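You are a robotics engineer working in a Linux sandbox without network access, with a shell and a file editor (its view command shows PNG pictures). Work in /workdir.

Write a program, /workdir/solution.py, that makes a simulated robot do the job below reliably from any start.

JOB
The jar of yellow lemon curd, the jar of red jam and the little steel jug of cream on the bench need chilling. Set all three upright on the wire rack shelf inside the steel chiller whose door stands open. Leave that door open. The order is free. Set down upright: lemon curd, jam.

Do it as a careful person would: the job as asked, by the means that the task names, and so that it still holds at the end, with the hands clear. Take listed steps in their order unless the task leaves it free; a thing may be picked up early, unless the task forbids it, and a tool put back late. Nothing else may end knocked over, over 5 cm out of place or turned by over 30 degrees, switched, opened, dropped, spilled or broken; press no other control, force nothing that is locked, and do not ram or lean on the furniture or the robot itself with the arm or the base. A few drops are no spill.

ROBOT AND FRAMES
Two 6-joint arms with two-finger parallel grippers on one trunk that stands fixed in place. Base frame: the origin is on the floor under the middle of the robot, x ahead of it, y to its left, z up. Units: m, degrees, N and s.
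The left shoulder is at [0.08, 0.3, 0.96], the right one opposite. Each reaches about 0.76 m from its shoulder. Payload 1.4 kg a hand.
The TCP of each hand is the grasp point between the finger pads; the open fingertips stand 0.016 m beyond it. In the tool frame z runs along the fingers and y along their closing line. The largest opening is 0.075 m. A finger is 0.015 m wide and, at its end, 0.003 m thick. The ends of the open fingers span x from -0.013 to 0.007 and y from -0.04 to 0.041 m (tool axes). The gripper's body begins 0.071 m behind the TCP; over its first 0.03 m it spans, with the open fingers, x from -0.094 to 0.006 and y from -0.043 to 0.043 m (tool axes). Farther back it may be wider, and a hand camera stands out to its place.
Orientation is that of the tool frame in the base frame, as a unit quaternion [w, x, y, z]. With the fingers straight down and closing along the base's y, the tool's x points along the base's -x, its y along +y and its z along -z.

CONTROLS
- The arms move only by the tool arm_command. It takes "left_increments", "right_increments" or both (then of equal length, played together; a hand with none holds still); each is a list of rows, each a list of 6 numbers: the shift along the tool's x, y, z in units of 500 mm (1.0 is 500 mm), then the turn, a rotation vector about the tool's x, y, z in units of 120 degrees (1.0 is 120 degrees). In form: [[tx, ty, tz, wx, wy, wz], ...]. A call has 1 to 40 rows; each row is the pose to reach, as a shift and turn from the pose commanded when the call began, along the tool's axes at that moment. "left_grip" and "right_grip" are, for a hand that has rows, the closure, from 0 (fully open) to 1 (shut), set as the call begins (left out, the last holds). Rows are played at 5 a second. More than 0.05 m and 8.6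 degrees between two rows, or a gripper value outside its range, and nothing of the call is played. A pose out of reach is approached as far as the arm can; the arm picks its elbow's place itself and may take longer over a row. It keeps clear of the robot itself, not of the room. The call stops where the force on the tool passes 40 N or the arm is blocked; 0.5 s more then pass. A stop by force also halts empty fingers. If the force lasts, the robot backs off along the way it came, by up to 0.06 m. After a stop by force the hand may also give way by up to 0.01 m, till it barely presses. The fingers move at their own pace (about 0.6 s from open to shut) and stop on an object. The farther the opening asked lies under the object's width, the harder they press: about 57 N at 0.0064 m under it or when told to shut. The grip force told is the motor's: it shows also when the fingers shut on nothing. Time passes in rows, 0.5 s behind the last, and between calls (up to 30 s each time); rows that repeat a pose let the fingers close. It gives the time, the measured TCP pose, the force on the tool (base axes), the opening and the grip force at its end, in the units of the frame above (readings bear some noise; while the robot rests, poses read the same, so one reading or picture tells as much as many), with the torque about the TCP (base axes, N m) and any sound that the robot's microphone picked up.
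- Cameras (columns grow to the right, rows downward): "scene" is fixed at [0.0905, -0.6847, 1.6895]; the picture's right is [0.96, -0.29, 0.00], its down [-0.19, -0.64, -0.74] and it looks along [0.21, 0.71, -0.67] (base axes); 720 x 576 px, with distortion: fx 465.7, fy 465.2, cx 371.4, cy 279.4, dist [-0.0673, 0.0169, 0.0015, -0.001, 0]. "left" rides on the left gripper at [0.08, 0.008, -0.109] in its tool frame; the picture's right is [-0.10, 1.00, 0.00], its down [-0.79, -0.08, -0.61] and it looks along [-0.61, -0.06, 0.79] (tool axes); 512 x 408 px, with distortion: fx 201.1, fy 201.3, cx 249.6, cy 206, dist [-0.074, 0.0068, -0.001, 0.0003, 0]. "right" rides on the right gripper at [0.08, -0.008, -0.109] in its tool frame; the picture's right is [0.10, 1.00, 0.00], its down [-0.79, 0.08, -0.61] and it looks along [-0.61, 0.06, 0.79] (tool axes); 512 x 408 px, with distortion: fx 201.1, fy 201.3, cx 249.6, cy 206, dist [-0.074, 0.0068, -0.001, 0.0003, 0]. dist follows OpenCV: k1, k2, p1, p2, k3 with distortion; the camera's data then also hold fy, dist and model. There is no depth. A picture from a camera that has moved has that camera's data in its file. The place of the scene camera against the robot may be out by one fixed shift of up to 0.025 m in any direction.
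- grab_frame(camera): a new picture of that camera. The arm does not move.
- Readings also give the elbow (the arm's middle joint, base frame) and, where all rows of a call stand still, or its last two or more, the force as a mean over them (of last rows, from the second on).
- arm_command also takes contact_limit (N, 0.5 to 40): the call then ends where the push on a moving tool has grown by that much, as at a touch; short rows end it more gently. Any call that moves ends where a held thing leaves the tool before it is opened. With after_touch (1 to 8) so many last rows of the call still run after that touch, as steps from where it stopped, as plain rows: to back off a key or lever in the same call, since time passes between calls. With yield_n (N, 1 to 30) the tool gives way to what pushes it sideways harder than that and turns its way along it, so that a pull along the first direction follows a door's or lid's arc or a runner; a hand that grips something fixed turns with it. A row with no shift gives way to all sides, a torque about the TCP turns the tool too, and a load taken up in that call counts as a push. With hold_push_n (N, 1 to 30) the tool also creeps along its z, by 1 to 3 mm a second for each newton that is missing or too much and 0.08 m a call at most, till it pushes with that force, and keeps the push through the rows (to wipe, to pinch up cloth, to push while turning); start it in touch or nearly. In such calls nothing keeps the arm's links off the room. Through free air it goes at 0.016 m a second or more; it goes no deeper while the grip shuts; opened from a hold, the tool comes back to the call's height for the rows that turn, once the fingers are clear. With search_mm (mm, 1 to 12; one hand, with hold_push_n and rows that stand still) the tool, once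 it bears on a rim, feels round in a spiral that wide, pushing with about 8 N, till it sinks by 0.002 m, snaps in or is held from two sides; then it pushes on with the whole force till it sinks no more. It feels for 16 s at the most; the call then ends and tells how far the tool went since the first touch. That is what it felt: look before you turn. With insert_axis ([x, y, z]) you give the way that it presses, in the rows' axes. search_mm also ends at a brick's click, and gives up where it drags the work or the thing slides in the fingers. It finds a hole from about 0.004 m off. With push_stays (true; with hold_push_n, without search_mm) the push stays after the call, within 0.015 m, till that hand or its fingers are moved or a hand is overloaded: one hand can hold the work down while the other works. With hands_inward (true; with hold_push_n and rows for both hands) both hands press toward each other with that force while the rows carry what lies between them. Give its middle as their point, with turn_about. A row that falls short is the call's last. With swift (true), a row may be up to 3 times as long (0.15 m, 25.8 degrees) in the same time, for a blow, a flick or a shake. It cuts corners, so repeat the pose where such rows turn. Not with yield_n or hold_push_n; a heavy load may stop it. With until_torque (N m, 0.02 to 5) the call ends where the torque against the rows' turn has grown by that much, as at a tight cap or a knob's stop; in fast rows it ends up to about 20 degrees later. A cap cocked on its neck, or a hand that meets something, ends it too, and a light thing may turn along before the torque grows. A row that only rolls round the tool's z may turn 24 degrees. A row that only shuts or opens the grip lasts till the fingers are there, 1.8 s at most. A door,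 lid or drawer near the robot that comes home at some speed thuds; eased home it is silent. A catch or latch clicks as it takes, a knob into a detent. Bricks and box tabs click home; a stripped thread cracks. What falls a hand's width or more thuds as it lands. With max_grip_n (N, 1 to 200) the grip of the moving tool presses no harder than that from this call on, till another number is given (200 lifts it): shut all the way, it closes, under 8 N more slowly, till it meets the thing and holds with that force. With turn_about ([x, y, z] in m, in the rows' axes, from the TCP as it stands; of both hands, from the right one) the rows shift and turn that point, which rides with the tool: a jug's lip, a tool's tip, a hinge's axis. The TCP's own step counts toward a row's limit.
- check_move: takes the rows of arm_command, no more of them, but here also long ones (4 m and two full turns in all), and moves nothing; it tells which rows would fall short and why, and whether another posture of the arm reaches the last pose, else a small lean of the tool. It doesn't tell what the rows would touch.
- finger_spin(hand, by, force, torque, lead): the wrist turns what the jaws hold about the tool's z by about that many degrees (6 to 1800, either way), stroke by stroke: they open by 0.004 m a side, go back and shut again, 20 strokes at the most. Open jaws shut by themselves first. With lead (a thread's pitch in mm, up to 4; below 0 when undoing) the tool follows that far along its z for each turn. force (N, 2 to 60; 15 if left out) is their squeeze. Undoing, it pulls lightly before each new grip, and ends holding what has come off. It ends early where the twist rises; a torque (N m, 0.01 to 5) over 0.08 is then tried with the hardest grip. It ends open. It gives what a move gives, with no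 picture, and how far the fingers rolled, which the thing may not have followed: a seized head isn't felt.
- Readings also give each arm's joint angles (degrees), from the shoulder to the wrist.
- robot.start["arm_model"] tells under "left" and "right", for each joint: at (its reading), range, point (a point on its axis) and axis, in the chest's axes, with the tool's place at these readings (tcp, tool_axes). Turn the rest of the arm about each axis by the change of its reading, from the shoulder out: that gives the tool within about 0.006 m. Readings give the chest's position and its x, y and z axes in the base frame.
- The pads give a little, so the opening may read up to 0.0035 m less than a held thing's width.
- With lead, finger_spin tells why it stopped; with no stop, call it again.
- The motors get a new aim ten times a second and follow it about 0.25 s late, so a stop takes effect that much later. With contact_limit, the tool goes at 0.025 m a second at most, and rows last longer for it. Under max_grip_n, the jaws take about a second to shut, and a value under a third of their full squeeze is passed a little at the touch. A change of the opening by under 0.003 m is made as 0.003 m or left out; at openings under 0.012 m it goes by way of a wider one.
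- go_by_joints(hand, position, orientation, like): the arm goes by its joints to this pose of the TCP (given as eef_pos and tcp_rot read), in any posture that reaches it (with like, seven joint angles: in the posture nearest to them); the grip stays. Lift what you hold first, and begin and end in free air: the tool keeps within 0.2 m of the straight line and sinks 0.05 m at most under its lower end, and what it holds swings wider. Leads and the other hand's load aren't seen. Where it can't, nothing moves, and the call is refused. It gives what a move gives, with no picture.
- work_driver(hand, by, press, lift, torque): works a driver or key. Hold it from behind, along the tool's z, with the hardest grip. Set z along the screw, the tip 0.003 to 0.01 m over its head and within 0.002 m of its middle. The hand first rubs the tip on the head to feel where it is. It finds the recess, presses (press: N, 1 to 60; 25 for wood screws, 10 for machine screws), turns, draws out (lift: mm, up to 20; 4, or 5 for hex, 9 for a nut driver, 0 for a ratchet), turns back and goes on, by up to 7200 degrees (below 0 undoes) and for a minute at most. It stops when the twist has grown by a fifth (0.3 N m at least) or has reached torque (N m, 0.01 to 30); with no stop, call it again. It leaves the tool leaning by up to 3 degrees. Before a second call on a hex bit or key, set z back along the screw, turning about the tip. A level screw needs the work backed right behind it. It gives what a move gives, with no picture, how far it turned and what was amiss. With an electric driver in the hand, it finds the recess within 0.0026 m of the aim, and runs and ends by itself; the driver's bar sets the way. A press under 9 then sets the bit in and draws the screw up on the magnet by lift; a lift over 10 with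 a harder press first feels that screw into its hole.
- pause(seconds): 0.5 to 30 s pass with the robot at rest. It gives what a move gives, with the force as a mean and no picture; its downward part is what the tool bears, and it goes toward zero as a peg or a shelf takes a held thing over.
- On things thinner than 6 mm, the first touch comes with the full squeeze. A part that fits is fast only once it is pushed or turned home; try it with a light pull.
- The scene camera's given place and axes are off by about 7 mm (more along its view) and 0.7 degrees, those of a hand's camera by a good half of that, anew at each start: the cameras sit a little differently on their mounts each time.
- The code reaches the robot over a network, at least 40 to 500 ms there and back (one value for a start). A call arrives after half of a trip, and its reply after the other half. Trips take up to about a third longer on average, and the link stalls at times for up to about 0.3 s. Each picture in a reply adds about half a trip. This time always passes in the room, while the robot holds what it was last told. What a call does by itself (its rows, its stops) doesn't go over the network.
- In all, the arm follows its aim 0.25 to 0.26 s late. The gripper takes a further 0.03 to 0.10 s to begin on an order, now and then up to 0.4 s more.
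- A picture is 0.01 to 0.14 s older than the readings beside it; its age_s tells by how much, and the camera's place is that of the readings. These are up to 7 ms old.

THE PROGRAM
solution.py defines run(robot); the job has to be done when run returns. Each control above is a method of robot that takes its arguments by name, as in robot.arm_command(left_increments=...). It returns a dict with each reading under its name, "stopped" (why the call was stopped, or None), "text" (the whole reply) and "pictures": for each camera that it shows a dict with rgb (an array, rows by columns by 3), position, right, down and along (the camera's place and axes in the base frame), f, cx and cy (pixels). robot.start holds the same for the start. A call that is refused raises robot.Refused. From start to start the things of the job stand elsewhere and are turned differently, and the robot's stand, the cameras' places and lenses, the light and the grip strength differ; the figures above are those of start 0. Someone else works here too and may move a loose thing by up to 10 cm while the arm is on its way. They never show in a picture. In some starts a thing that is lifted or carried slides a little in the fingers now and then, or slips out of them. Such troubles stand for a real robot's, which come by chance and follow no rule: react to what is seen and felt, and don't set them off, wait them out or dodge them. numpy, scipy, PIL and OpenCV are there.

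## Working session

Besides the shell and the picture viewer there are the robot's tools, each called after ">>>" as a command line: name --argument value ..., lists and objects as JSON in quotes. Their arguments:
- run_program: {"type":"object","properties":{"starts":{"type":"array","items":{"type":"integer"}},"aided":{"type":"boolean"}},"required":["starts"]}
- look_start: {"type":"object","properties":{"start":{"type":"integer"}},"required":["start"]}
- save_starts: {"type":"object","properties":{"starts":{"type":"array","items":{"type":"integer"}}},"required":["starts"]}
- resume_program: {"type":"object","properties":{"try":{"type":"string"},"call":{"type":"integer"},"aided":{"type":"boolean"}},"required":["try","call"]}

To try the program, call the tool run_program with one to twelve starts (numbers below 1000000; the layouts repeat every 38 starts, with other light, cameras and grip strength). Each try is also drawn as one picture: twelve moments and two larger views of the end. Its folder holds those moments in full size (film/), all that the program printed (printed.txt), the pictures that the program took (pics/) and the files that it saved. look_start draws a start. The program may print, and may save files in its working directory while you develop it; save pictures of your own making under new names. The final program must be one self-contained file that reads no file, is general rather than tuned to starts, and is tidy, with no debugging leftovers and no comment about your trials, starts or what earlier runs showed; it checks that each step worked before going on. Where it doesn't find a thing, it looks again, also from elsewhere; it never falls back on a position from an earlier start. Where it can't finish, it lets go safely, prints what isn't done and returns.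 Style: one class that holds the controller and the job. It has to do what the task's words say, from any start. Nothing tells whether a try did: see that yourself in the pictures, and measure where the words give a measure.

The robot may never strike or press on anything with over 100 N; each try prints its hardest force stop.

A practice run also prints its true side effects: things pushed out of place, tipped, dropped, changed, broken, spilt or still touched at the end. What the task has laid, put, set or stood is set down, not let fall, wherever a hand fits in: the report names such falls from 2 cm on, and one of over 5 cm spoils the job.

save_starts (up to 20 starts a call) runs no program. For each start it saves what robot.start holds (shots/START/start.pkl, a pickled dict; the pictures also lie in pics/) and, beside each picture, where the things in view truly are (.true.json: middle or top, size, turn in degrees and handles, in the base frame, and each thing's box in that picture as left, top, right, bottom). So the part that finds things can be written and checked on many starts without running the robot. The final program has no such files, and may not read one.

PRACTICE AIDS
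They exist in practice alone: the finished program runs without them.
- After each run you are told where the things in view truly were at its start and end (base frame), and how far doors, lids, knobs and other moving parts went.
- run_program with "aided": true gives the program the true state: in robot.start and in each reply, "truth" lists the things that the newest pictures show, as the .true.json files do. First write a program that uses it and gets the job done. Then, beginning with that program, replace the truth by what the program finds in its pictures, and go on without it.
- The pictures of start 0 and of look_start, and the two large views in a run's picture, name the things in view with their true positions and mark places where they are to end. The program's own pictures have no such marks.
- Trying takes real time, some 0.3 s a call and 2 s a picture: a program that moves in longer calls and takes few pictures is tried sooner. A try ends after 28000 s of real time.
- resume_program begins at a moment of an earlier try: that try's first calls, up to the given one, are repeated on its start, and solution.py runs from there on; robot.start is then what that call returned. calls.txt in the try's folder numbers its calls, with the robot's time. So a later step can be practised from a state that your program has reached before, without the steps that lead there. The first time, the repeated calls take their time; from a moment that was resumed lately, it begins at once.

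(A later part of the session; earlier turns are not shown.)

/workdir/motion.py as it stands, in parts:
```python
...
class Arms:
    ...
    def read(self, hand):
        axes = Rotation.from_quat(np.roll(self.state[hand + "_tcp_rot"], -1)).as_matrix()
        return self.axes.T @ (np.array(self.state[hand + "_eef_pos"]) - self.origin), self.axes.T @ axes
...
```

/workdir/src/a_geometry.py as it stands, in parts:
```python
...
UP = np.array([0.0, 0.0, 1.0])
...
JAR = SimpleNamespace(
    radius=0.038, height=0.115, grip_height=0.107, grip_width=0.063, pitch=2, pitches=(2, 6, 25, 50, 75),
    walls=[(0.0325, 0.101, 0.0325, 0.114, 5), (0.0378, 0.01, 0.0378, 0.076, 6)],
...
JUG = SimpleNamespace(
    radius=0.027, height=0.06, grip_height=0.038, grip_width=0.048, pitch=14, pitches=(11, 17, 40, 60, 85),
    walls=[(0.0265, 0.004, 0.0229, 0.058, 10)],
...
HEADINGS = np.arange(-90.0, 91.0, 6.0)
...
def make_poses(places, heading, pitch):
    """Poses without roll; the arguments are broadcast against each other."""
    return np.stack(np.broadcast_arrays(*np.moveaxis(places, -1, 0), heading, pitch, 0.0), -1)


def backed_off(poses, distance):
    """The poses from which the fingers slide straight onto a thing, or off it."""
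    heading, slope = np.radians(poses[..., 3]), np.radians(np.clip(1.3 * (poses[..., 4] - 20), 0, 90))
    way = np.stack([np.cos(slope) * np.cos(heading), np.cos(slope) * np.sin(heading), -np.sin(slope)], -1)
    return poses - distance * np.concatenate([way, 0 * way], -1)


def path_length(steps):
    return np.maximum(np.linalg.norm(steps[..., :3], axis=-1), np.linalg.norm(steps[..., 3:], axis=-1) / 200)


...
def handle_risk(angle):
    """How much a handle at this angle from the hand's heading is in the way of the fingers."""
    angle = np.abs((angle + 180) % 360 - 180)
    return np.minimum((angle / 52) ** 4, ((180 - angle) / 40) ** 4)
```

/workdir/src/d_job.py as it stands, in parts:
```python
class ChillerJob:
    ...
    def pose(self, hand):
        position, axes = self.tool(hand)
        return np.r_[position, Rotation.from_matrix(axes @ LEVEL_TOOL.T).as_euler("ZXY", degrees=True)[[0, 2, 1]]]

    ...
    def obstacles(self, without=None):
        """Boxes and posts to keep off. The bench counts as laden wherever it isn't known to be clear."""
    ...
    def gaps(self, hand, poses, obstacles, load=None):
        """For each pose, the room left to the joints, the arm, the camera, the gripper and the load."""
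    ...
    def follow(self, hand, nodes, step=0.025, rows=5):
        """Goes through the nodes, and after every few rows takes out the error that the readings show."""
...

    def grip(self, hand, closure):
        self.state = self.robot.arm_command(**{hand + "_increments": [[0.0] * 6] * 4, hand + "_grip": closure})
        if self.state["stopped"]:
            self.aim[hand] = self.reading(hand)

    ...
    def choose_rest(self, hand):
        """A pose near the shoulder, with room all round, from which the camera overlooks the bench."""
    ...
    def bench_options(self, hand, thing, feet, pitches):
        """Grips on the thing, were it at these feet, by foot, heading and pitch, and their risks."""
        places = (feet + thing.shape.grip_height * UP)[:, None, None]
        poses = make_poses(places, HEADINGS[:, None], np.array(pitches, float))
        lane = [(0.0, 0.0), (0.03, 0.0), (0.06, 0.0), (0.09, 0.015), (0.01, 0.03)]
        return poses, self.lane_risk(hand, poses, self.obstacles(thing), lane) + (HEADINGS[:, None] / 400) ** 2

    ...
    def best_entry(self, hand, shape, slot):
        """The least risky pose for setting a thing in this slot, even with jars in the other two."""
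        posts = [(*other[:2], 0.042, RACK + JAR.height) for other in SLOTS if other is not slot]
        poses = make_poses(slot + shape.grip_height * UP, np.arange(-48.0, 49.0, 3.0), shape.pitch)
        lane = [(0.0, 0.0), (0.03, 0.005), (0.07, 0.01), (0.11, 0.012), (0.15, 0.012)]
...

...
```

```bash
        risk = self.lane_risk(hand, poses, (FURNITURE, posts), lane) + (poses[:, 3] / 150) ** 2
        return risk.min(), poses[np.argmin(risk)]

    def best_relay(self, thing, entries):
        """A way to set the thing elsewhere on the bench, from where a hand can take it to its slot."""
        feet = np.array([(x, y, BENCH) for x in (-0.08, -0.06) for y in np.arange(0.08, self.clear_to + 0.05, -0.04)])
        feet = feet[post_distance(feet, self.obstacles(thing)[1] * 1) > -1]
        feet = feet[post_distance(feet + 0.05 * UP, self.obstacles(thing)[1]) > 0.06]
        options = {hand: self.bench_options(hand, thing, feet, thing.shape.pitches) for hand in SIDE}
        onward = np.min([options[hand][1][:, :, :2].min(-1) + entries[hand][0] for hand in SIDE], 0)
        plans = []
        for hand, (poses, risks) in options.items():
            for index, pitch in enumerate(thing.shape.pitches):
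                risk, grip = self.best_grip(hand, thing, [pitch])
                total = risk + risks[:, :, index, None] + onward[:, None, :] + ((HEADINGS[:, None] - grip[3]) / 500) ** 2
                if thing.shape is JUG:
                    total = total + handle_risk(thing.handle - grip[3] + HEADINGS[:, None] - HEADINGS)
                foot, heading, _ = np.unravel_index(np.argmin(total), total.shape)
                plans.append(SimpleNamespace(risk=total.min() + 0.25, hand=hand, grip=grip, target=poses[foot, heading, index]))
        return min(plans, key=lambda plan: plan.risk)

    def plan(self, things):
        """Shares the free slots out among the things, and gives the move for the one that is easiest now."""
        taken = [thing.foot for thing in self.things if thing.done]
        slots = [slot for slot in SLOTS if all(np.linalg.norm(slot - foot) > 0.07 for foot in taken)]
        moves = {}
        for thing in things:
            grips = {hand: self.best_grip(hand, thing, thing.shape.pitches[:2]) for hand in SIDE}
            for index, slot in enumerate(slots):
                entries = {hand: self.best_entry(hand, thing.shape, slot) for hand in SIDE}
                hand = min(SIDE, key=lambda hand: grips[hand][0] + entries[hand][0])
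                easiest = min(entry[0] for entry in entries.values())
                moves[thing.name, index] = SimpleNamespace(
                    thing=thing, risk=grips[hand][0] + entries[hand][0], hand=hand, grip=grips[hand][1],
                    target=entries[hand][1], entries=entries, easiest=easiest)
        shares = [[moves[thing.name, index] for thing, index in zip(things, order)]
                  for order in permutations(range(len(slots)), len(things))]
        share = min(shares, key=lambda share: sum(min(move.risk, move.easiest + 0.4) + 0.05 * abs(move.target[1] - move.grip[1]) for move in share))
        move = min(share, key=lambda move: move.risk - move.easiest + 0.15 * (move.thing.shape is JUG) + move.thing.tries)
        if move.risk > move.easiest + 0.25:
            relay = self.best_relay(move.thing, move.entries)
            if relay.risk < move.risk:
                relay.thing, move = move.thing, relay
        return move

    # The job.

    def pick(self, hand, thing, grip):
        """Takes the thing and lifts it just clear. Gives False if it no longer stands where it did."""
        planned = thing.foot
        self.travel(hand, backed_off(grip, 0.09) + 0.015 * RISE)
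        for distance in (0.06, 0.03):
            if not self.follow_thing(self.look(hand), thing) or np.linalg.norm(thing.foot - planned) > 0.02:
                self.creep(hand, backed_off(grip, 0.09) + 0.015 * RISE)
                return False
            grip = np.r_[thing.foot + thing.shape.grip_height * UP, grip[3:]]
            self.creep(hand, backed_off(grip, distance))
        self.creep(hand, grip)
        self.free_lead = self.lead(hand)
        self.grip(hand, 1.0)
        if abs(self.opening(hand) - thing.shape.grip_width) > 0.006:
            raise RuntimeError(f"the fingers did not close properly on the {thing.name}")
        self.held = thing
        self.settle(hand, grip + 0.012 * RISE, 0.005, 9)
        self.creep(hand, grip + 0.03 * RISE + [-0.01, 0, 0, 0, 0, 0])
        return True

    def put(self, hand, thing, target):
        """Carries the held thing to the target, sets it down there and draws the hand back."""
        on_rack = target[2] > RACK
        if on_rack:
            front = backed_off(target, 0.135 / np.cos(np.radians(target[3]))) + 0.014 * RISE
        else:
            front = target + 0.035 * RISE
        self.travel(hand, front)
        self.look(hand)
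        self.settle(hand, front)
        self.creep(hand, target + 0.008 * RISE)
        self.set_down(hand, target)
        thing.foot = target[:3] - thing.shape.grip_height * UP
        self.withdraw(hand, 0.14 if on_rack else 0.09)

    def set_down(self, hand, target):
        """Lowers the held thing, hands its weight over to what it stands on, and opens the fingers."""
        below = target - 0.004 * RISE
        self.follow(hand, [below], 0.004)
        loaded, free = self.lead(hand), self.free_lead
        unbend = Rotation.from_matrix(loaded[1].T @ free[1]).as_rotvec()
        for share in (0.33, 0.67, 1.0):
            lead = loaded[0] + share * (free[0] - loaded[0]), loaded[1] @ Rotation.from_rotvec(share * unbend).as_matrix()
            self.send(hand, below[None], lead)
        self.held = None
        self.grip(hand, 0.0)

    def withdraw(self, hand, distance):
        pose = self.pose(hand) * [1, 1, 1, 1, 1, 0]
        self.follow(hand, [backed_off(pose, 0.045) + 0.003 * RISE], 0.005, 2)
        self.follow(hand, [backed_off(pose, distance) + 0.01 * RISE], 0.012, 3)

    def work(self):
        for hand in SIDE:
            self.calibrate(hand)
        self.find_room()
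        for hand in SIDE:
            self.rest[hand] = self.choose_rest(hand)
            self.travel(hand, self.rest[hand])
        self.survey()
        busy = None
        for _ in range(8):
            things = [thing for thing in self.things if not thing.done]
            if not things:
                break
            move = self.plan(things)
            if busy not in (None, move.hand):
                self.travel(busy, self.rest[busy])
            busy, thing = move.hand, move.thing
            if self.pick(move.hand, thing, move.grip):
                self.put(move.hand, thing, move.target)
                thing.handle += move.target[3] - move.grip[3]
                thing.done = self.follow_thing(self.look(move.hand), thing) and thing.foot[2] > RACK - 0.02
        self.travel(busy, self.rest[busy])
E
cat > dev/tail.py <<'E'


import pickle, time, traceback
TRUE = {'lemon curd': 'lemon curd jar', 'jam': 'strawberry jam jar', 'jug': 'little milk jug'}


class Dev(ChillerJob):
    def setup(self):
        self.log = []; self.T = {}; self.calls = []
        self.note(self.robot.start)
        d = self.T.get('blast chiller door')
        if d:
            pv = np.array(d['pivot']); v = pv[:2] - np.array(d['centre'][:2])
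            self.tyaw = round(np.degrees(np.arctan2(v[1], v[0]) - np.arctan2(.017, .247)) / 5) * 5
            self.torigin = (pv + turn('z', self.tyaw) @ [0.037, -0.246, 0]) * [1, 1, 0]
    def note(self, r):
        now = {t['name']: t for t in r.get('truth') or []}
        self.T.update(now); return now
    def truth(self, name, T=None):
        t = (T or self.T).get(TRUE[name])
        if t is None or not hasattr(self, 'tyaw'): return None
        c = np.array(t['centre']); c[2] -= SHAPES[name].height / 2
        if name == 'jug': c -= 0.0095 * np.array([np.cos(np.radians(t['yaw'])), np.sin(np.radians(t['yaw'])), 0])
        return (c - self.torigin) @ turn('z', self.tyaw), t['yaw'] - self.tyaw, t['tilt']
    def picture(self, camera):
        r = self.robot.grab_frame(camera=camera); self.now = self.note(r); self.last = r['pictures'][camera]
        return self.last
    def record(self, camera, view):
        p = {k: v for k, v in self.last.items() if k != 'rgb'}; p['png'] = cv2.imencode('.png', self.last['rgb'])[1]
        self.log.append(dict(camera=camera, picture=p, position=view.position, axes=view.axes, fitted=view.fitted, free=np.packbits(view.free), stage=self.stage(),
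            poses={h: self.pose(h) for h in SIDE}, opening={h: self.opening(h) for h in SIDE}, bias=dict(self.bias), room=(self.axes, self.origin), held=self.held and self.held.name,
            truth={n: self.truth(n) for n in TRUE}, fresh=[n for n in TRUE if TRUE[n] in self.now], belief={t.name: (t.foot, t.handle) for t in self.things}, time=self.state['time_s']))
    def stage(self):
        return [f.name for f in traceback.extract_stack() if f.name in ('survey', 'pick', 'put', 'work', 'recover', 'shift', 'check')][-1]
    def look(self, hand, *a, **k):
        before = self.bias[hand][0]
        view = super().look(hand, *a, **k); self.record(hand, view)
        if not view.fitted or np.abs(self.bias[hand][0] - before).max() > 0.006: print(' look', self.stage(), hand, view.fitted, ((self.bias[hand][0] - before) * 1e3).round())
        if self.held and self.truth(self.held.name):
            f, _, tilt = self.truth(self.held.name); print('  held', ((f + self.held.shape.grip_height * UP - self.pose(hand)[:3]) * 1e3).round(), 'tilt', tilt, 'w', self.opening(hand))
        return view
    def look_from_above(self):
        view = super().look_from_above(); self.record('scene', view); return view
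    def plan(self, things):
        t = time.time(); m = super().plan(things)
        print(f"PLAN t={self.state['time_s']:.0f} {m.thing.name} {m.hand} risk {m.risk:.2f} grip {m.grip[:5].round(3)} -> {m.target[:5].round(3)}"); return m
    def send(self, hand, poses, lead, **options):
        try:
            super().send(hand, poses, lead, **options)
        finally:
            self.calls.append((self.state['time_s'], hand, self.stage(), poses[-1], self.pose(hand), lead[0], self.opening(hand), self.state[hand + '_contact_force'], self.held and self.held.name))
            text = self.state['text']; extra = [l for l in text.split('\n') if ':' not in l[:24] and not l.startswith(('a turn', 'left', 'right', 'chest')) and l.strip()]
            if extra or self.state['stopped']: print('  TEXT', self.state['time_s'], self.state['stopped'], self.pose(hand).round(3), extra)
E
cat > dev/tail_truth.py <<'E'
    def take(self, thing):
        t = self.truth(thing.name)
        if t is None: return False
        if thing.foot is not None and np.linalg.norm(t[0] - thing.foot) > 0.008: print('  differs', thing.name, ((t[0] - thing.foot) * 1e3).round(), 'tilt', t[2])
        thing.foot, thing.handle = t[:2]; return t[2] < 10
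    def survey(self):
        for hand in SIDE: self.look(hand, (0.01, 0.045))
        self.look_from_above()
        for thing in self.things: self.take(thing)
        self.clear_to = min(t.foot[1] for t in self.things) - 0.05
    def follow_thing(self, view, thing):
        return self.take(thing)
E
cat > dev/run_truth.py <<'E'


def run(robot):
    np.set_printoptions(suppress=True, linewidth=200)
    job = Dev(robot); job.setup()
    try:
        job.work()
    except RuntimeError as e:
        print('FAILED', e, job.state['time_s'], job.state['text'][-500:])
        for c in ('left', 'right'): job.look(c)
        job.look_from_above()
    finally:
        print('END', {t.name: t.done for t in job.things})
        pickle.dump((job.log, job.calls), open('log.pkl', 'wb'))
E
cat > build.py <<'E'
import sys,glob
src=''.join(open(f).read() for f in sorted(glob.glob('/workdir/src/*.py')))
mode=sys.argv[1]
parts={'truth':['tail','tail_truth','run_truth'],'dev':['tail','run_dev'],'final':[]}[mode]
open('/workdir/core.py','w').write(src)
open('/workdir/solution.py','w').write(src+''.join(open(f'/workdir/dev/{p}.py').read() for p in parts))
E
python build.py truth
cat > dev/planall.py <<'E'
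import sys,time; sys.path.insert(0,'/workdir')
from core import *
import lib
from t2 import truefoot,NAMES
np.set_printoptions(suppress=True,linewidth=200,precision=3)
def setup(s):
    st=lib.start(s); j=ChillerJob(SimpleNamespace(start=st)); yaw,o=lib.room(s); j.axes=turn('z',np.degrees(yaw)); j.origin=o
    j.P={h:j.pose(h) for h in SIDE}; j.pose=lambda h:j.P[h]
    return j,yaw,o
if __name__=='__main__':
  for s in [int(a) for a in sys.argv[1:]] or lib.STARTS:
    j,yaw,o=setup(s); T=lib.truth(s); out=f'{s:2d}'; t0=time.time()
    for h in SIDE:
        j.rest[h]=j.choose_rest(h); g0=j.gaps(h,j.P[h][None],j.obstacles()).min()
        try: r=j.route(h,j.rest[h]); g=j.gaps(h,subdivide([j.P[h],*r],.01),j.obstacles()).min()
        except RuntimeError: g=-1
        j.P[h]=j.rest[h]; out+=f' {h[0]}:{g0*1e3:.0f}/{g*1e3:.0f}/{j.gaps(h,j.P[h][None],j.obstacles()).min()*1e3:.0f}'
    for t in j.things: t.foot=truefoot(T,t.name,yaw,o); t.handle=T[NAMES[t.name]]['yaw']-np.degrees(yaw)
    j.clear_to=min(t.foot[1] for t in j.things)-.05
    for _ in range(6):
        th=[t for t in j.things if not t.done]
        if not th: break
        m=j.plan(th); t=m.thing; g=j.gaps(m.hand,m.grip[None],j.obstacles(t)).min(); g2=j.gaps(m.hand,m.target[None],j.obstacles(t)).min()
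        t.foot=m.target[:3]-t.shape.grip_height*UP; t.handle+=m.target[3]-m.grip[3]; t.done=m.target[2]>RACK
        out+=f' | {t.name[:3]} {m.hand[0]} {m.risk:.2f} h{m.grip[3]:.0f} p{m.grip[4]:.0f} g{g*1e3:.0f} {"" if t.done else "RELAY"}y{m.target[1]:.2f} h{m.target[3]:.0f} g{g2*1e3:.0f}'
    print(out,f'{time.time()-t0:.0f}s',flush=True)
E
sed -i '/self.obstacles(thing)\[1\] \* 1/d' src/d_job.py; python build.py truth; python dev/planall.py
```

```text
 0 l:-3/1/49 r:1/9/63 | jam l 0.03 h0 p6 g22 y0.12 h0 g27 | lem r 0.14 h42 p6 g32 y0.00 h18 g21 | jug l 0.30 h6 p40 g27 RELAYy0.00 h36 g27 | jug r 0.03 h42 p17 g27 y-0.12 h0 g30 3s
 1 l:-43/-34/64 r:9/24/65 | lem l 0.01 h0 p2 g45 y0.12 h0 g27 | jam l 0.02 h0 p6 g25 y0.00 h0 g27 | jug l 0.02 h24 p17 g31 y-0.12 h0 g30 1s
 2 l:-2/6/58 r:-3/6/64 | lem l 0.01 h0 p6 g41 y0.12 h0 g27 | jam l 0.03 h-12 p2 g34 y0.00 h-12 g23 | jug l 0.00 h-6 p11 g32 y-0.12 h0 g30 2s
 3 l:-42/-33/64 r:-41/-31/65 | lem l 0.01 h0 p2 g53 y0.12 h0 g27 | jam l 0.02 h0 p6 g26 y0.00 h0 g27 | jug l 0.00 h-12 p11 g32 y-0.12 h0 g30 2s
 4 l:-3/0/49 r:1/8/63 | jam l 0.11 h-18 p6 g41 y0.00 h-18 g26 | lem l 0.03 h-24 p6 g33 y0.12 h0 g27 | jug r 0.30 h12 p40 g27 RELAYy-0.04 h42 g27 | jug r 0.03 h42 p17 g27 y-0.12 h0 g30 3s
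 5 l:-3/1/49 r:1/10/63 | jam l 0.11 h-18 p6 g39 y0.00 h-18 g26 | lem l 0.04 h-24 p6 g27 y0.12 h0 g27 | jug r 0.36 h84 p60 g24 RELAYy-0.08 h30 g24 | jug r 0.02 h42 p17 g27 y-0.12 h0 g30 3s
 6 l:-50/-42/64 r:-37/-27/64 | lem l 0.01 h0 p2 g42 y0.12 h0 g27 | jam r 0.02 h0 p6 g47 y-0.12 h6 g26 | jug l 10.01 h-30 p40 g-22 RELAYy-0.24 h12 g27 | jug l 0.01 h-30 p11 g32 y0.00 h0 g30 4s
 7 l:-41/-32/64 r:8/23/65 | jam l 0.01 h0 p6 g39 y0.00 h0 g27 | lem l 0.01 h0 p6 g29 y0.12 h0 g27 | jug l 0.29 h42 p17 g16 y-0.12 h0 g30 3s
 8 l:-4/0/49 r:1/9/63 | jam l 0.12 h-24 p6 g47 y0.00 h-18 g26 | lem r 0.02 h30 p6 g47 y-0.12 h0 g27 | jug l 0.37 h-72 p40 g27 RELAYy-0.24 h-18 g27 | jug l 0.06 h-30 p11 g21 y0.12 h3 g27 3s
 9 l:-2/6/64 r:-3/6/64 | jam l 0.01 h0 p6 g36 y-0.12 h0 g27 | lem l 0.01 h0 p6 g30 y0.12 h0 g27 | jug l 0.01 h36 p17 g31 y0.00 h0 g30 1s
10 l:-1/6/64 r:-4/8/64 | lem l 0.01 h0 p6 g37 y0.12 h0 g27 | jam l 0.02 h-30 p6 g55 y0.00 h0 g27 | jug l 0.01 h-24 p17 g31 y-0.12 h0 g30 1s
11 l:8/23/64 r:8/22/65 | jam l 0.01 h0 p2 g52 y0.00 h0 g27 | lem l 0.01 h0 p6 g27 y0.12 h0 g27 | jug l 0.66 h-60 p40 g10 RELAYy0.00 h-6 g27 | jug l 0.01 h-30 p11 g32 y-0.12 h0 g30 3s
12 l:19/28/64 r:-40/-29/57 | jam l 0.01 h0 p6 g39 y-0.12 h0 g27 | lem l 0.01 h0 p6 g30 y0.12 h0 g27 | jug l 0.51 h-66 p40 g13 RELAYy0.00 h-12 g27 | jug l 0.00 h-24 p11 g32 y0.00 h0 g30 3s
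13 l:-3/0/49 r:1/9/63 | lem l 0.03 h-30 p6 g34 y0.12 h0 g27 | jug r 0.03 h42 p17 g22 y-0.12 h0 g31 | jam r 6.13 h6 p2 g-17 y0.00 h18 g21 3s
14 l:11/26/64 r:8/23/65 | lem l 0.01 h0 p6 g44 y0.12 h0 g27 | jam l 0.01 h-6 p2 g42 y-0.12 h0 g27 | jug l 1.57 h-36 p40 g6 RELAYy-0.04 h6 g27 | jug l 0.01 h-36 p17 g31 y0.00 h0 g30 4s
15 l:-2/7/58 r:-4/8/64 | lem l 0.03 h0 p6 g32 y0.00 h-12 g26 | jam r 0.02 h0 p6 g64 y-0.12 h3 g26 | jug l 0.01 h-24 p11 g32 y0.12 h3 g27 1s
16 l:9/23/64 r:-41/-31/57 | lem l 0.01 h0 p2 g40 y0.12 h0 g27 | jam l 0.01 h0 p2 g41 y0.00 h0 g27 | jug l 0.27 h-42 p17 g21 y-0.12 h0 g30 3s
17 l:-51/-43/64 r:-37/-28/62 | lem l 0.01 h6 p6 g27 y0.12 h0 g27 | jam l 0.05 h0 p6 g22 y0.00 h0 g27 | jug l 0.00 h-12 p17 g31 y-0.12 h0 g30 1s
18 l:-1/7/64 r:-4/7/64 | lem l 0.01 h0 p6 g41 y0.12 h0 g27 | jam l 0.01 h0 p2 g57 y-0.12 h0 g27 | jug l 0.03 h-42 p17 g26 y0.00 h0 g30 1s
19 l:9/25/64 r:-42/-31/65 | lem l 0.01 h0 p2 g53 y0.12 h0 g27 | jam l 0.01 h0 p2 g59 y0.00 h0 g27 | jug l 0.31 h-72 p40 g27 RELAYy0.00 h-18 g27 | jug l 0.00 h-24 p11 g32 y-0.12 h0 g30 2s
20 l:-2/6/58 r:-4/7/64 | lem l 0.03 h0 p6 g40 y0.00 h-12 g26 | jam r 0.04 h0 p6 g23 y-0.12 h3 g26 | jug l 0.00 h-12 p17 g31 y0.12 h3 g27 1s
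21 l:-2/-0/50 r:85/50/64 | lem l 0.01 h12 p6 g61 y0.12 h0 g27 | jam l 0.05 h6 p6 g21 y0.00 h0 g27 | jug l 0.28 h0 p60 g24 RELAYy0.00 h-6 g24 | jug l 0.00 h6 p17 g31 y-0.12 h0 g30 2s
22 l:-3/7/58 r:-2/6/64 | lem l 0.01 h0 p2 g61 y0.12 h0 g27 | jam l 0.03 h-30 p6 g31 y0.00 h-12 g23 | jug r 0.12 h18 p17 g20 y-0.12 h6 g26 1s
23 l:-42/-33/64 r:-43/-32/65 | lem l 0.01 h0 p2 g60 y0.12 h0 g27 | jam l 0.01 h-18 p2 g57 y-0.12 h0 g27 | jug l 0.09 h18 p17 g29 y0.00 h0 g30 1s
24 l:-2/7/64 r:-2/6/64 | lem l 0.01 h-6 p6 g28 y0.12 h0 g27 | jam l 0.02 h-36 p6 g40 y0.00 h0 g27 | jug l 0.02 h-42 p17 g30 y-0.12 h0 g30 1s
25 l:-3/6/64 r:-2/5/64 | lem l 0.01 h0 p2 g69 y0.12 h0 g27 | jug l 0.06 h-12 p17 g25 y-0.12 h0 g31 | jam l 0.26 h-24 p6 g15 y0.00 h0 g27 1s
26 l:-2/6/58 r:-3/6/64 | jam l 0.03 h0 p2 g66 y0.00 h-12 g26 | lem l 0.02 h-12 p6 g25 y0.12 h0 g27 | jug l 0.30 h24 p17 g11 y-0.12 h0 g30 2s
27 l:-50/-42/64 r:-37/-28/64 | lem l 0.01 h0 p2 g42 y0.12 h0 g27 | jam r 0.02 h-6 p6 g48 y-0.12 h6 g26 | jug r 3.28 h-24 p17 g5 RELAYy-0.24 h24 g31 | jug l 0.01 h-30 p11 g32 y0.00 h0 g30 3s
28 l:-2/7/64 r:-2/6/64 | lem l 0.01 h0 p2 g68 y0.12 h0 g27 | jam l 0.01 h-18 p6 g33 y0.00 h0 g27 | jug l 0.01 h0 p17 g25 y-0.12 h0 g30 1s
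29 l:-2/7/58 r:-3/6/64 | lem l 0.03 h6 p2 g36 y0.00 h-12 g26 | jam r 0.02 h0 p6 g25 y-0.12 h3 g26 | jug l 0.01 h-30 p17 g31 y0.12 h3 g27 1s
30 l:1/10/64 r:1/11/64 | lem l 0.01 h6 p6 g32 y0.12 h0 g27 | jam r 0.02 h-12 p6 g38 y-0.12 h6 g26 | jug r 0.27 h6 p17 g30 RELAYy-0.20 h-6 g31 | jug l 0.00 h6 p11 g32 y0.00 h0 g30 4s
31 l:-41/-32/64 r:-41/-31/65 | jam l 0.01 h0 p6 g34 y-0.12 h0 g27 | lem l 0.01 h0 p6 g27 y0.12 h0 g27 | jug l 0.00 h12 p11 g32 y0.00 h0 g30 1s
32 l:18/28/64 r:-42/-32/57 | lem l 0.01 h0 p2 g68 y0.12 h0 g27 | jam l 0.01 h0 p2 g67 y-0.12 h0 g27 | jug l 1.29 h42 p40 g3 RELAYy0.08 h0 g27 | jug l 0.00 h24 p11 g32 y0.00 h0 g30 3s
33 l:9/24/64 r:8/23/57 | lem l 0.01 h0 p2 g42 y0.12 h0 g27 | jam l 0.01 h0 p2 g40 y-0.12 h0 g27 | jug l 6.24 h18 p40 g-19 RELAYy0.08 h6 g27 | jug l 0.00 h0 p11 g32 y0.00 h0 g30 3s
35 l:-41/-32/59 r:8/23/64 | lem l 0.01 h0 p6 g28 y0.12 h0 g27 | jam r 0.28 h0 p25 g22 RELAYy-0.12 h0 g83 | jam l 0.01 h0 p2 g54 y0.00 h0 g27 | jug r 0.39 h54 p40 g26 RELAYy-0.12 h6 g27 | jug l 0.01 h24 p11 g32 y-0.12 h0 g30 6s
36 l:-2/6/58 r:-2/5/64 | jam l 0.03 h0 p2 g53 y0.00 h-12 g26 | lem l 0.01 h-12 p6 g38 y0.12 h0 g27 | jug l 0.01 h-36 p11 g28 y-0.12 h0 g30 1s
37 l:-2/6/64 r:-3/6/64 | lem l 0.01 h0 p6 g38 y0.12 h0 g27 | jam l 0.01 h-18 p2 g40 y-0.12 h0 g27 | jug l 2.78 h-42 p40 g-3 RELAYy0.00 h6 g27 | jug l 0.01 h-30 p11 g32 y0.00 h0 g30 3s
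```

```bash
cd /workdir && python - <<'E'
import re
a=open('src/a_geometry.py').read()
a=a.replace("grip_height=0.107, grip_width=0.063, pitch=2, pitches=(2, 6, 25, 50, 75),","grip_height=0.107, grip_short=0.0, grip_width=0.063,\n    pitch=2, pitches=(2, 6, 20, 45, 75),")
a=a.replace("grip_height=0.038, grip_width=0.048, pitch=14, pitches=(11, 17, 40, 60, 85),","grip_height=0.038, grip_short=0.005, grip_width=0.048,\n    pitch=14, pitches=(11, 17, 28, 35, 45, 60, 85),")
a=a.replace("np.minimum((angle / 52) ** 4, ((180 - angle) / 40) ** 4)","np.minimum((angle / 72) ** 6, ((180 - angle) / 52) ** 6)")
a=a.replace('''def path_length(steps):''','''def grip_poses(shape, feet, heading, pitch):
    """The poses in which a hand holds a thing that stands at these feet."""
    return backed_off(make_poses(feet + shape.grip_height * UP, heading, pitch), shape.grip_short)


def foot_under(shape, pose):
    return backed_off(pose, -shape.grip_short)[:3] - shape.grip_height * UP


def path_length(steps):''')
open('src/a_geometry.py','w').write(a)
d=open('src/d_job.py').read()
d=d.replace('''        places = (feet + thing.shape.grip_height * UP)[:, None, None]
        poses = make_poses(places, HEADINGS[:, None], np.array(pitches, float))
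''','''        poses = grip_poses(thing.shape, feet[:, None, None], HEADINGS[:, None], np.array(pitches, float))
''')
d=d.replace("make_poses(slot + shape.grip_height * UP, np.arange(-48.0, 49.0, 3.0), shape.pitch)","grip_poses(shape, slot, np.arange(-48.0, 49.0, 3.0), shape.pitch)")
d=d.replace("grip = np.r_[thing.foot + thing.shape.grip_height * UP, grip[3:]]","grip = grip_poses(thing.shape, thing.foot, grip[3], grip[4])")
d=d.replace("thing.foot = target[:3] - thing.shape.grip_height * UP","thing.foot = foot_under(thing.shape, target)")
d=d.replace('''    def grip(self, hand, closure):''','''    def step_clear(self, hand):
        """Moves the hand a little back from the bench or up, whichever leaves it the most room."""
        steps = np.array([(-back, 0, up, 0, 0, 0) for back in (0, 0.03, 0.06, 0.09) for up in (0, 0.03, 0.06)])
        poses = self.pose(hand) + np.linspace(0.2, 1, 5)[:, None, None] * steps
        room = np.minimum(self.gaps(hand, poses, self.obstacles(self.held), self.held), 0.03).sum(-1).mean(0)
        self.follow(hand, [poses[-1, np.argmax(room - 0.02 * path_length(steps))]], 0.015)

    def grip(self, hand, closure):''')
d=d.replace('''            self.rest[hand] = self.choose_rest(hand)
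''','''            self.rest[hand] = self.choose_rest(hand)
            self.step_clear(hand)
''')
open('src/d_job.py','w').write(d)
p=open('dev/planall.py').read()
p=p.replace("t.foot=m.target[:3]-t.shape.grip_height*UP","t.foot=foot_under(t.shape,m.target)")
p=p.replace("        try: r=","        j.follow=lambda h,n,*a: j.P.__setitem__(h,n[-1]); j.step_clear(h)\n        try: r=")
open('dev/planall.py','w').write(p)
E
python build.py truth; python dev/planall.py | sed -E 's/\| (lem|jam) [lr] 0\.0[0-9] [^|]*//g'
```

```text
 0 l:-3/4/49 r:1/9/63 | lem r 0.14 h42 p6 g32 y0.00 h18 g21 | jug r 0.07 h36 p11 g21 y-0.12 h0 g31 1s
 1 l:-43/50/64 r:9/47/65 | jug l 0.00 h18 p11 g32 y0.00 h0 g32 1s
 2 l:-2/42/58 r:-3/47/64 | jug l 0.00 h0 p11 g32 y-0.12 h0 g31 1s
 3 l:-42/51/64 r:-41/52/65 | jug l 0.00 h0 p11 g32 y0.00 h0 g32 1s
 4 l:-3/4/49 r:1/8/63 | jam l 0.11 h-18 p6 g41 y0.00 h-18 g26 | jug r 0.12 h36 p11 g25 y-0.12 h0 g31 1s
 5 l:-3/4/49 r:1/10/63 | jam l 0.11 h-18 p6 g39 y0.00 h-18 g26 | jug r 0.33 h66 p45 g25 RELAYy-0.08 h24 g29 | jug r 0.02 h42 p11 g26 y-0.12 h0 g31 4s
 6 l:-50/39/64 r:-37/51/64 | jug l 7.90 h-24 p45 g-16 RELAYy-0.24 h12 g29 | jug l 0.01 h-30 p11 g32 y0.00 h0 g32 4s
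 7 l:-41/53/64 r:8/47/65 | jug l 0.06 h36 p17 g28 y0.00 h0 g32 0s
 8 l:-4/4/49 r:1/9/63 | jam l 0.12 h-24 p6 g47 y0.00 h-18 g26 | jug r 0.24 h48 p17 g21 y-0.12 h0 g31 1s
 9 l:-2/48/64 r:-3/47/64 | jug l 0.01 h30 p17 g31 y0.00 h0 g32 1s
10 l:-1/48/64 r:-4/48/64 | jug l 0.00 h-12 p11 g32 y0.00 h0 g32 1s
11 l:8/47/64 r:8/47/65 | jug l 0.12 h-42 p17 g22 y0.00 h0 g32 1s
12 l:19/28/64 r:-40/53/57 | jug l 0.24 h42 p17 g19 y0.00 h0 g32 1s
13 l:-3/4/49 r:1/9/63 | jug r 0.02 h42 p17 g25 y-0.12 h0 g31 | jam r 6.13 h6 p2 g-17 y0.00 h18 g21 3s
14 l:11/57/64 r:8/48/65 | jug l 0.35 h-30 p17 g15 y0.00 h0 g32 4s
15 l:-2/43/58 r:-4/49/64 | jug l 0.00 h-18 p11 g32 y0.12 h3 g29 1s
16 l:9/48/64 r:-41/52/57 | jug l 0.03 h-42 p17 g25 y0.00 h0 g32 1s
17 l:-51/45/64 r:-37/48/62 | jug l 0.00 h0 p17 g31 y0.00 h0 g32 1s
18 l:-1/50/64 r:-4/47/64 | jug l 0.01 h-36 p17 g31 y0.00 h0 g32 0s
19 l:9/48/64 r:-42/51/65 | jug l 0.08 h-48 p17 g27 y0.00 h0 g32 0s
20 l:-2/42/58 r:-4/48/64 | jug l 0.00 h-12 p17 g31 y0.12 h3 g29 1s
21 l:-2/-2/50 r:85/50/64 | jug l 0.25 h-6 p60 g28 RELAYy0.00 h-6 g28 | jug l 0.00 h0 p17 g31 y0.00 h0 g32 4s
22 l:-3/40/58 r:-2/47/64 | jug r 0.02 h12 p17 g29 y-0.13 h3 g26 1s
23 l:-42/52/64 r:-43/51/65 | jug l 0.01 h18 p17 g31 y0.00 h0 g32 0s
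24 l:-2/48/64 r:-2/47/64 | jug l 0.01 h-36 p17 g31 y0.00 h0 g32 0s
25 l:-3/47/64 r:-2/46/64 | jug l 0.00 h-12 p17 g28 y0.00 h0 g32 | jam l 0.26 h-24 p6 g15 y-0.12 h0 g27 0s
26 l:-2/42/58 r:-3/47/64 | jug l 0.06 h18 p17 g19 y-0.12 h0 g31 1s
27 l:-50/39/64 r:-37/51/64 | jug r 0.97 h-24 p28 g10 RELAYy-0.24 h6 g30 | jug l 0.01 h-30 p11 g32 y0.00 h0 g32 5s
28 l:-2/48/64 r:-2/47/64 | jug l 0.00 h0 p17 g30 y0.00 h0 g32 0s
29 l:-2/42/58 r:-3/47/64 | jug l 0.00 h-18 p11 g32 y0.12 h3 g29 1s
30 l:1/10/64 r:1/11/64 | jug l 0.13 h-24 p17 g20 y0.00 h0 g32 1s
31 l:-41/52/64 r:-41/52/65 | jug l 0.00 h6 p11 g32 y0.00 h0 g32 0s
32 l:18/28/64 r:-42/51/57 | jug l 0.55 h30 p17 g11 y0.00 h0 g32 3s
33 l:9/47/64 r:8/46/57 | jug l 3.79 h6 p28 g-9 RELAYy0.08 h0 g30 | jug l 0.00 h0 p11 g32 y0.00 h0 g32 4s
35 l:-41/43/59 r:8/47/64 | jug r 0.39 h36 p11 g19 RELAYy-0.12 h0 g32 | jug l 0.00 h24 p11 g32 y0.00 h0 g32 | jam r 0.28 h0 p20 g22 RELAYy-0.12 h0 g83 
36 l:-2/42/58 r:-2/47/64 | jug l 0.01 h-12 p11 g32 y-0.12 h0 g31 1s
37 l:-2/47/64 r:-3/47/64 | jug l 1.49 h-36 p35 g4 RELAYy0.00 h0 g30 | jug l 0.01 h-30 p11 g32 y0.00 h0 g32 4s
```

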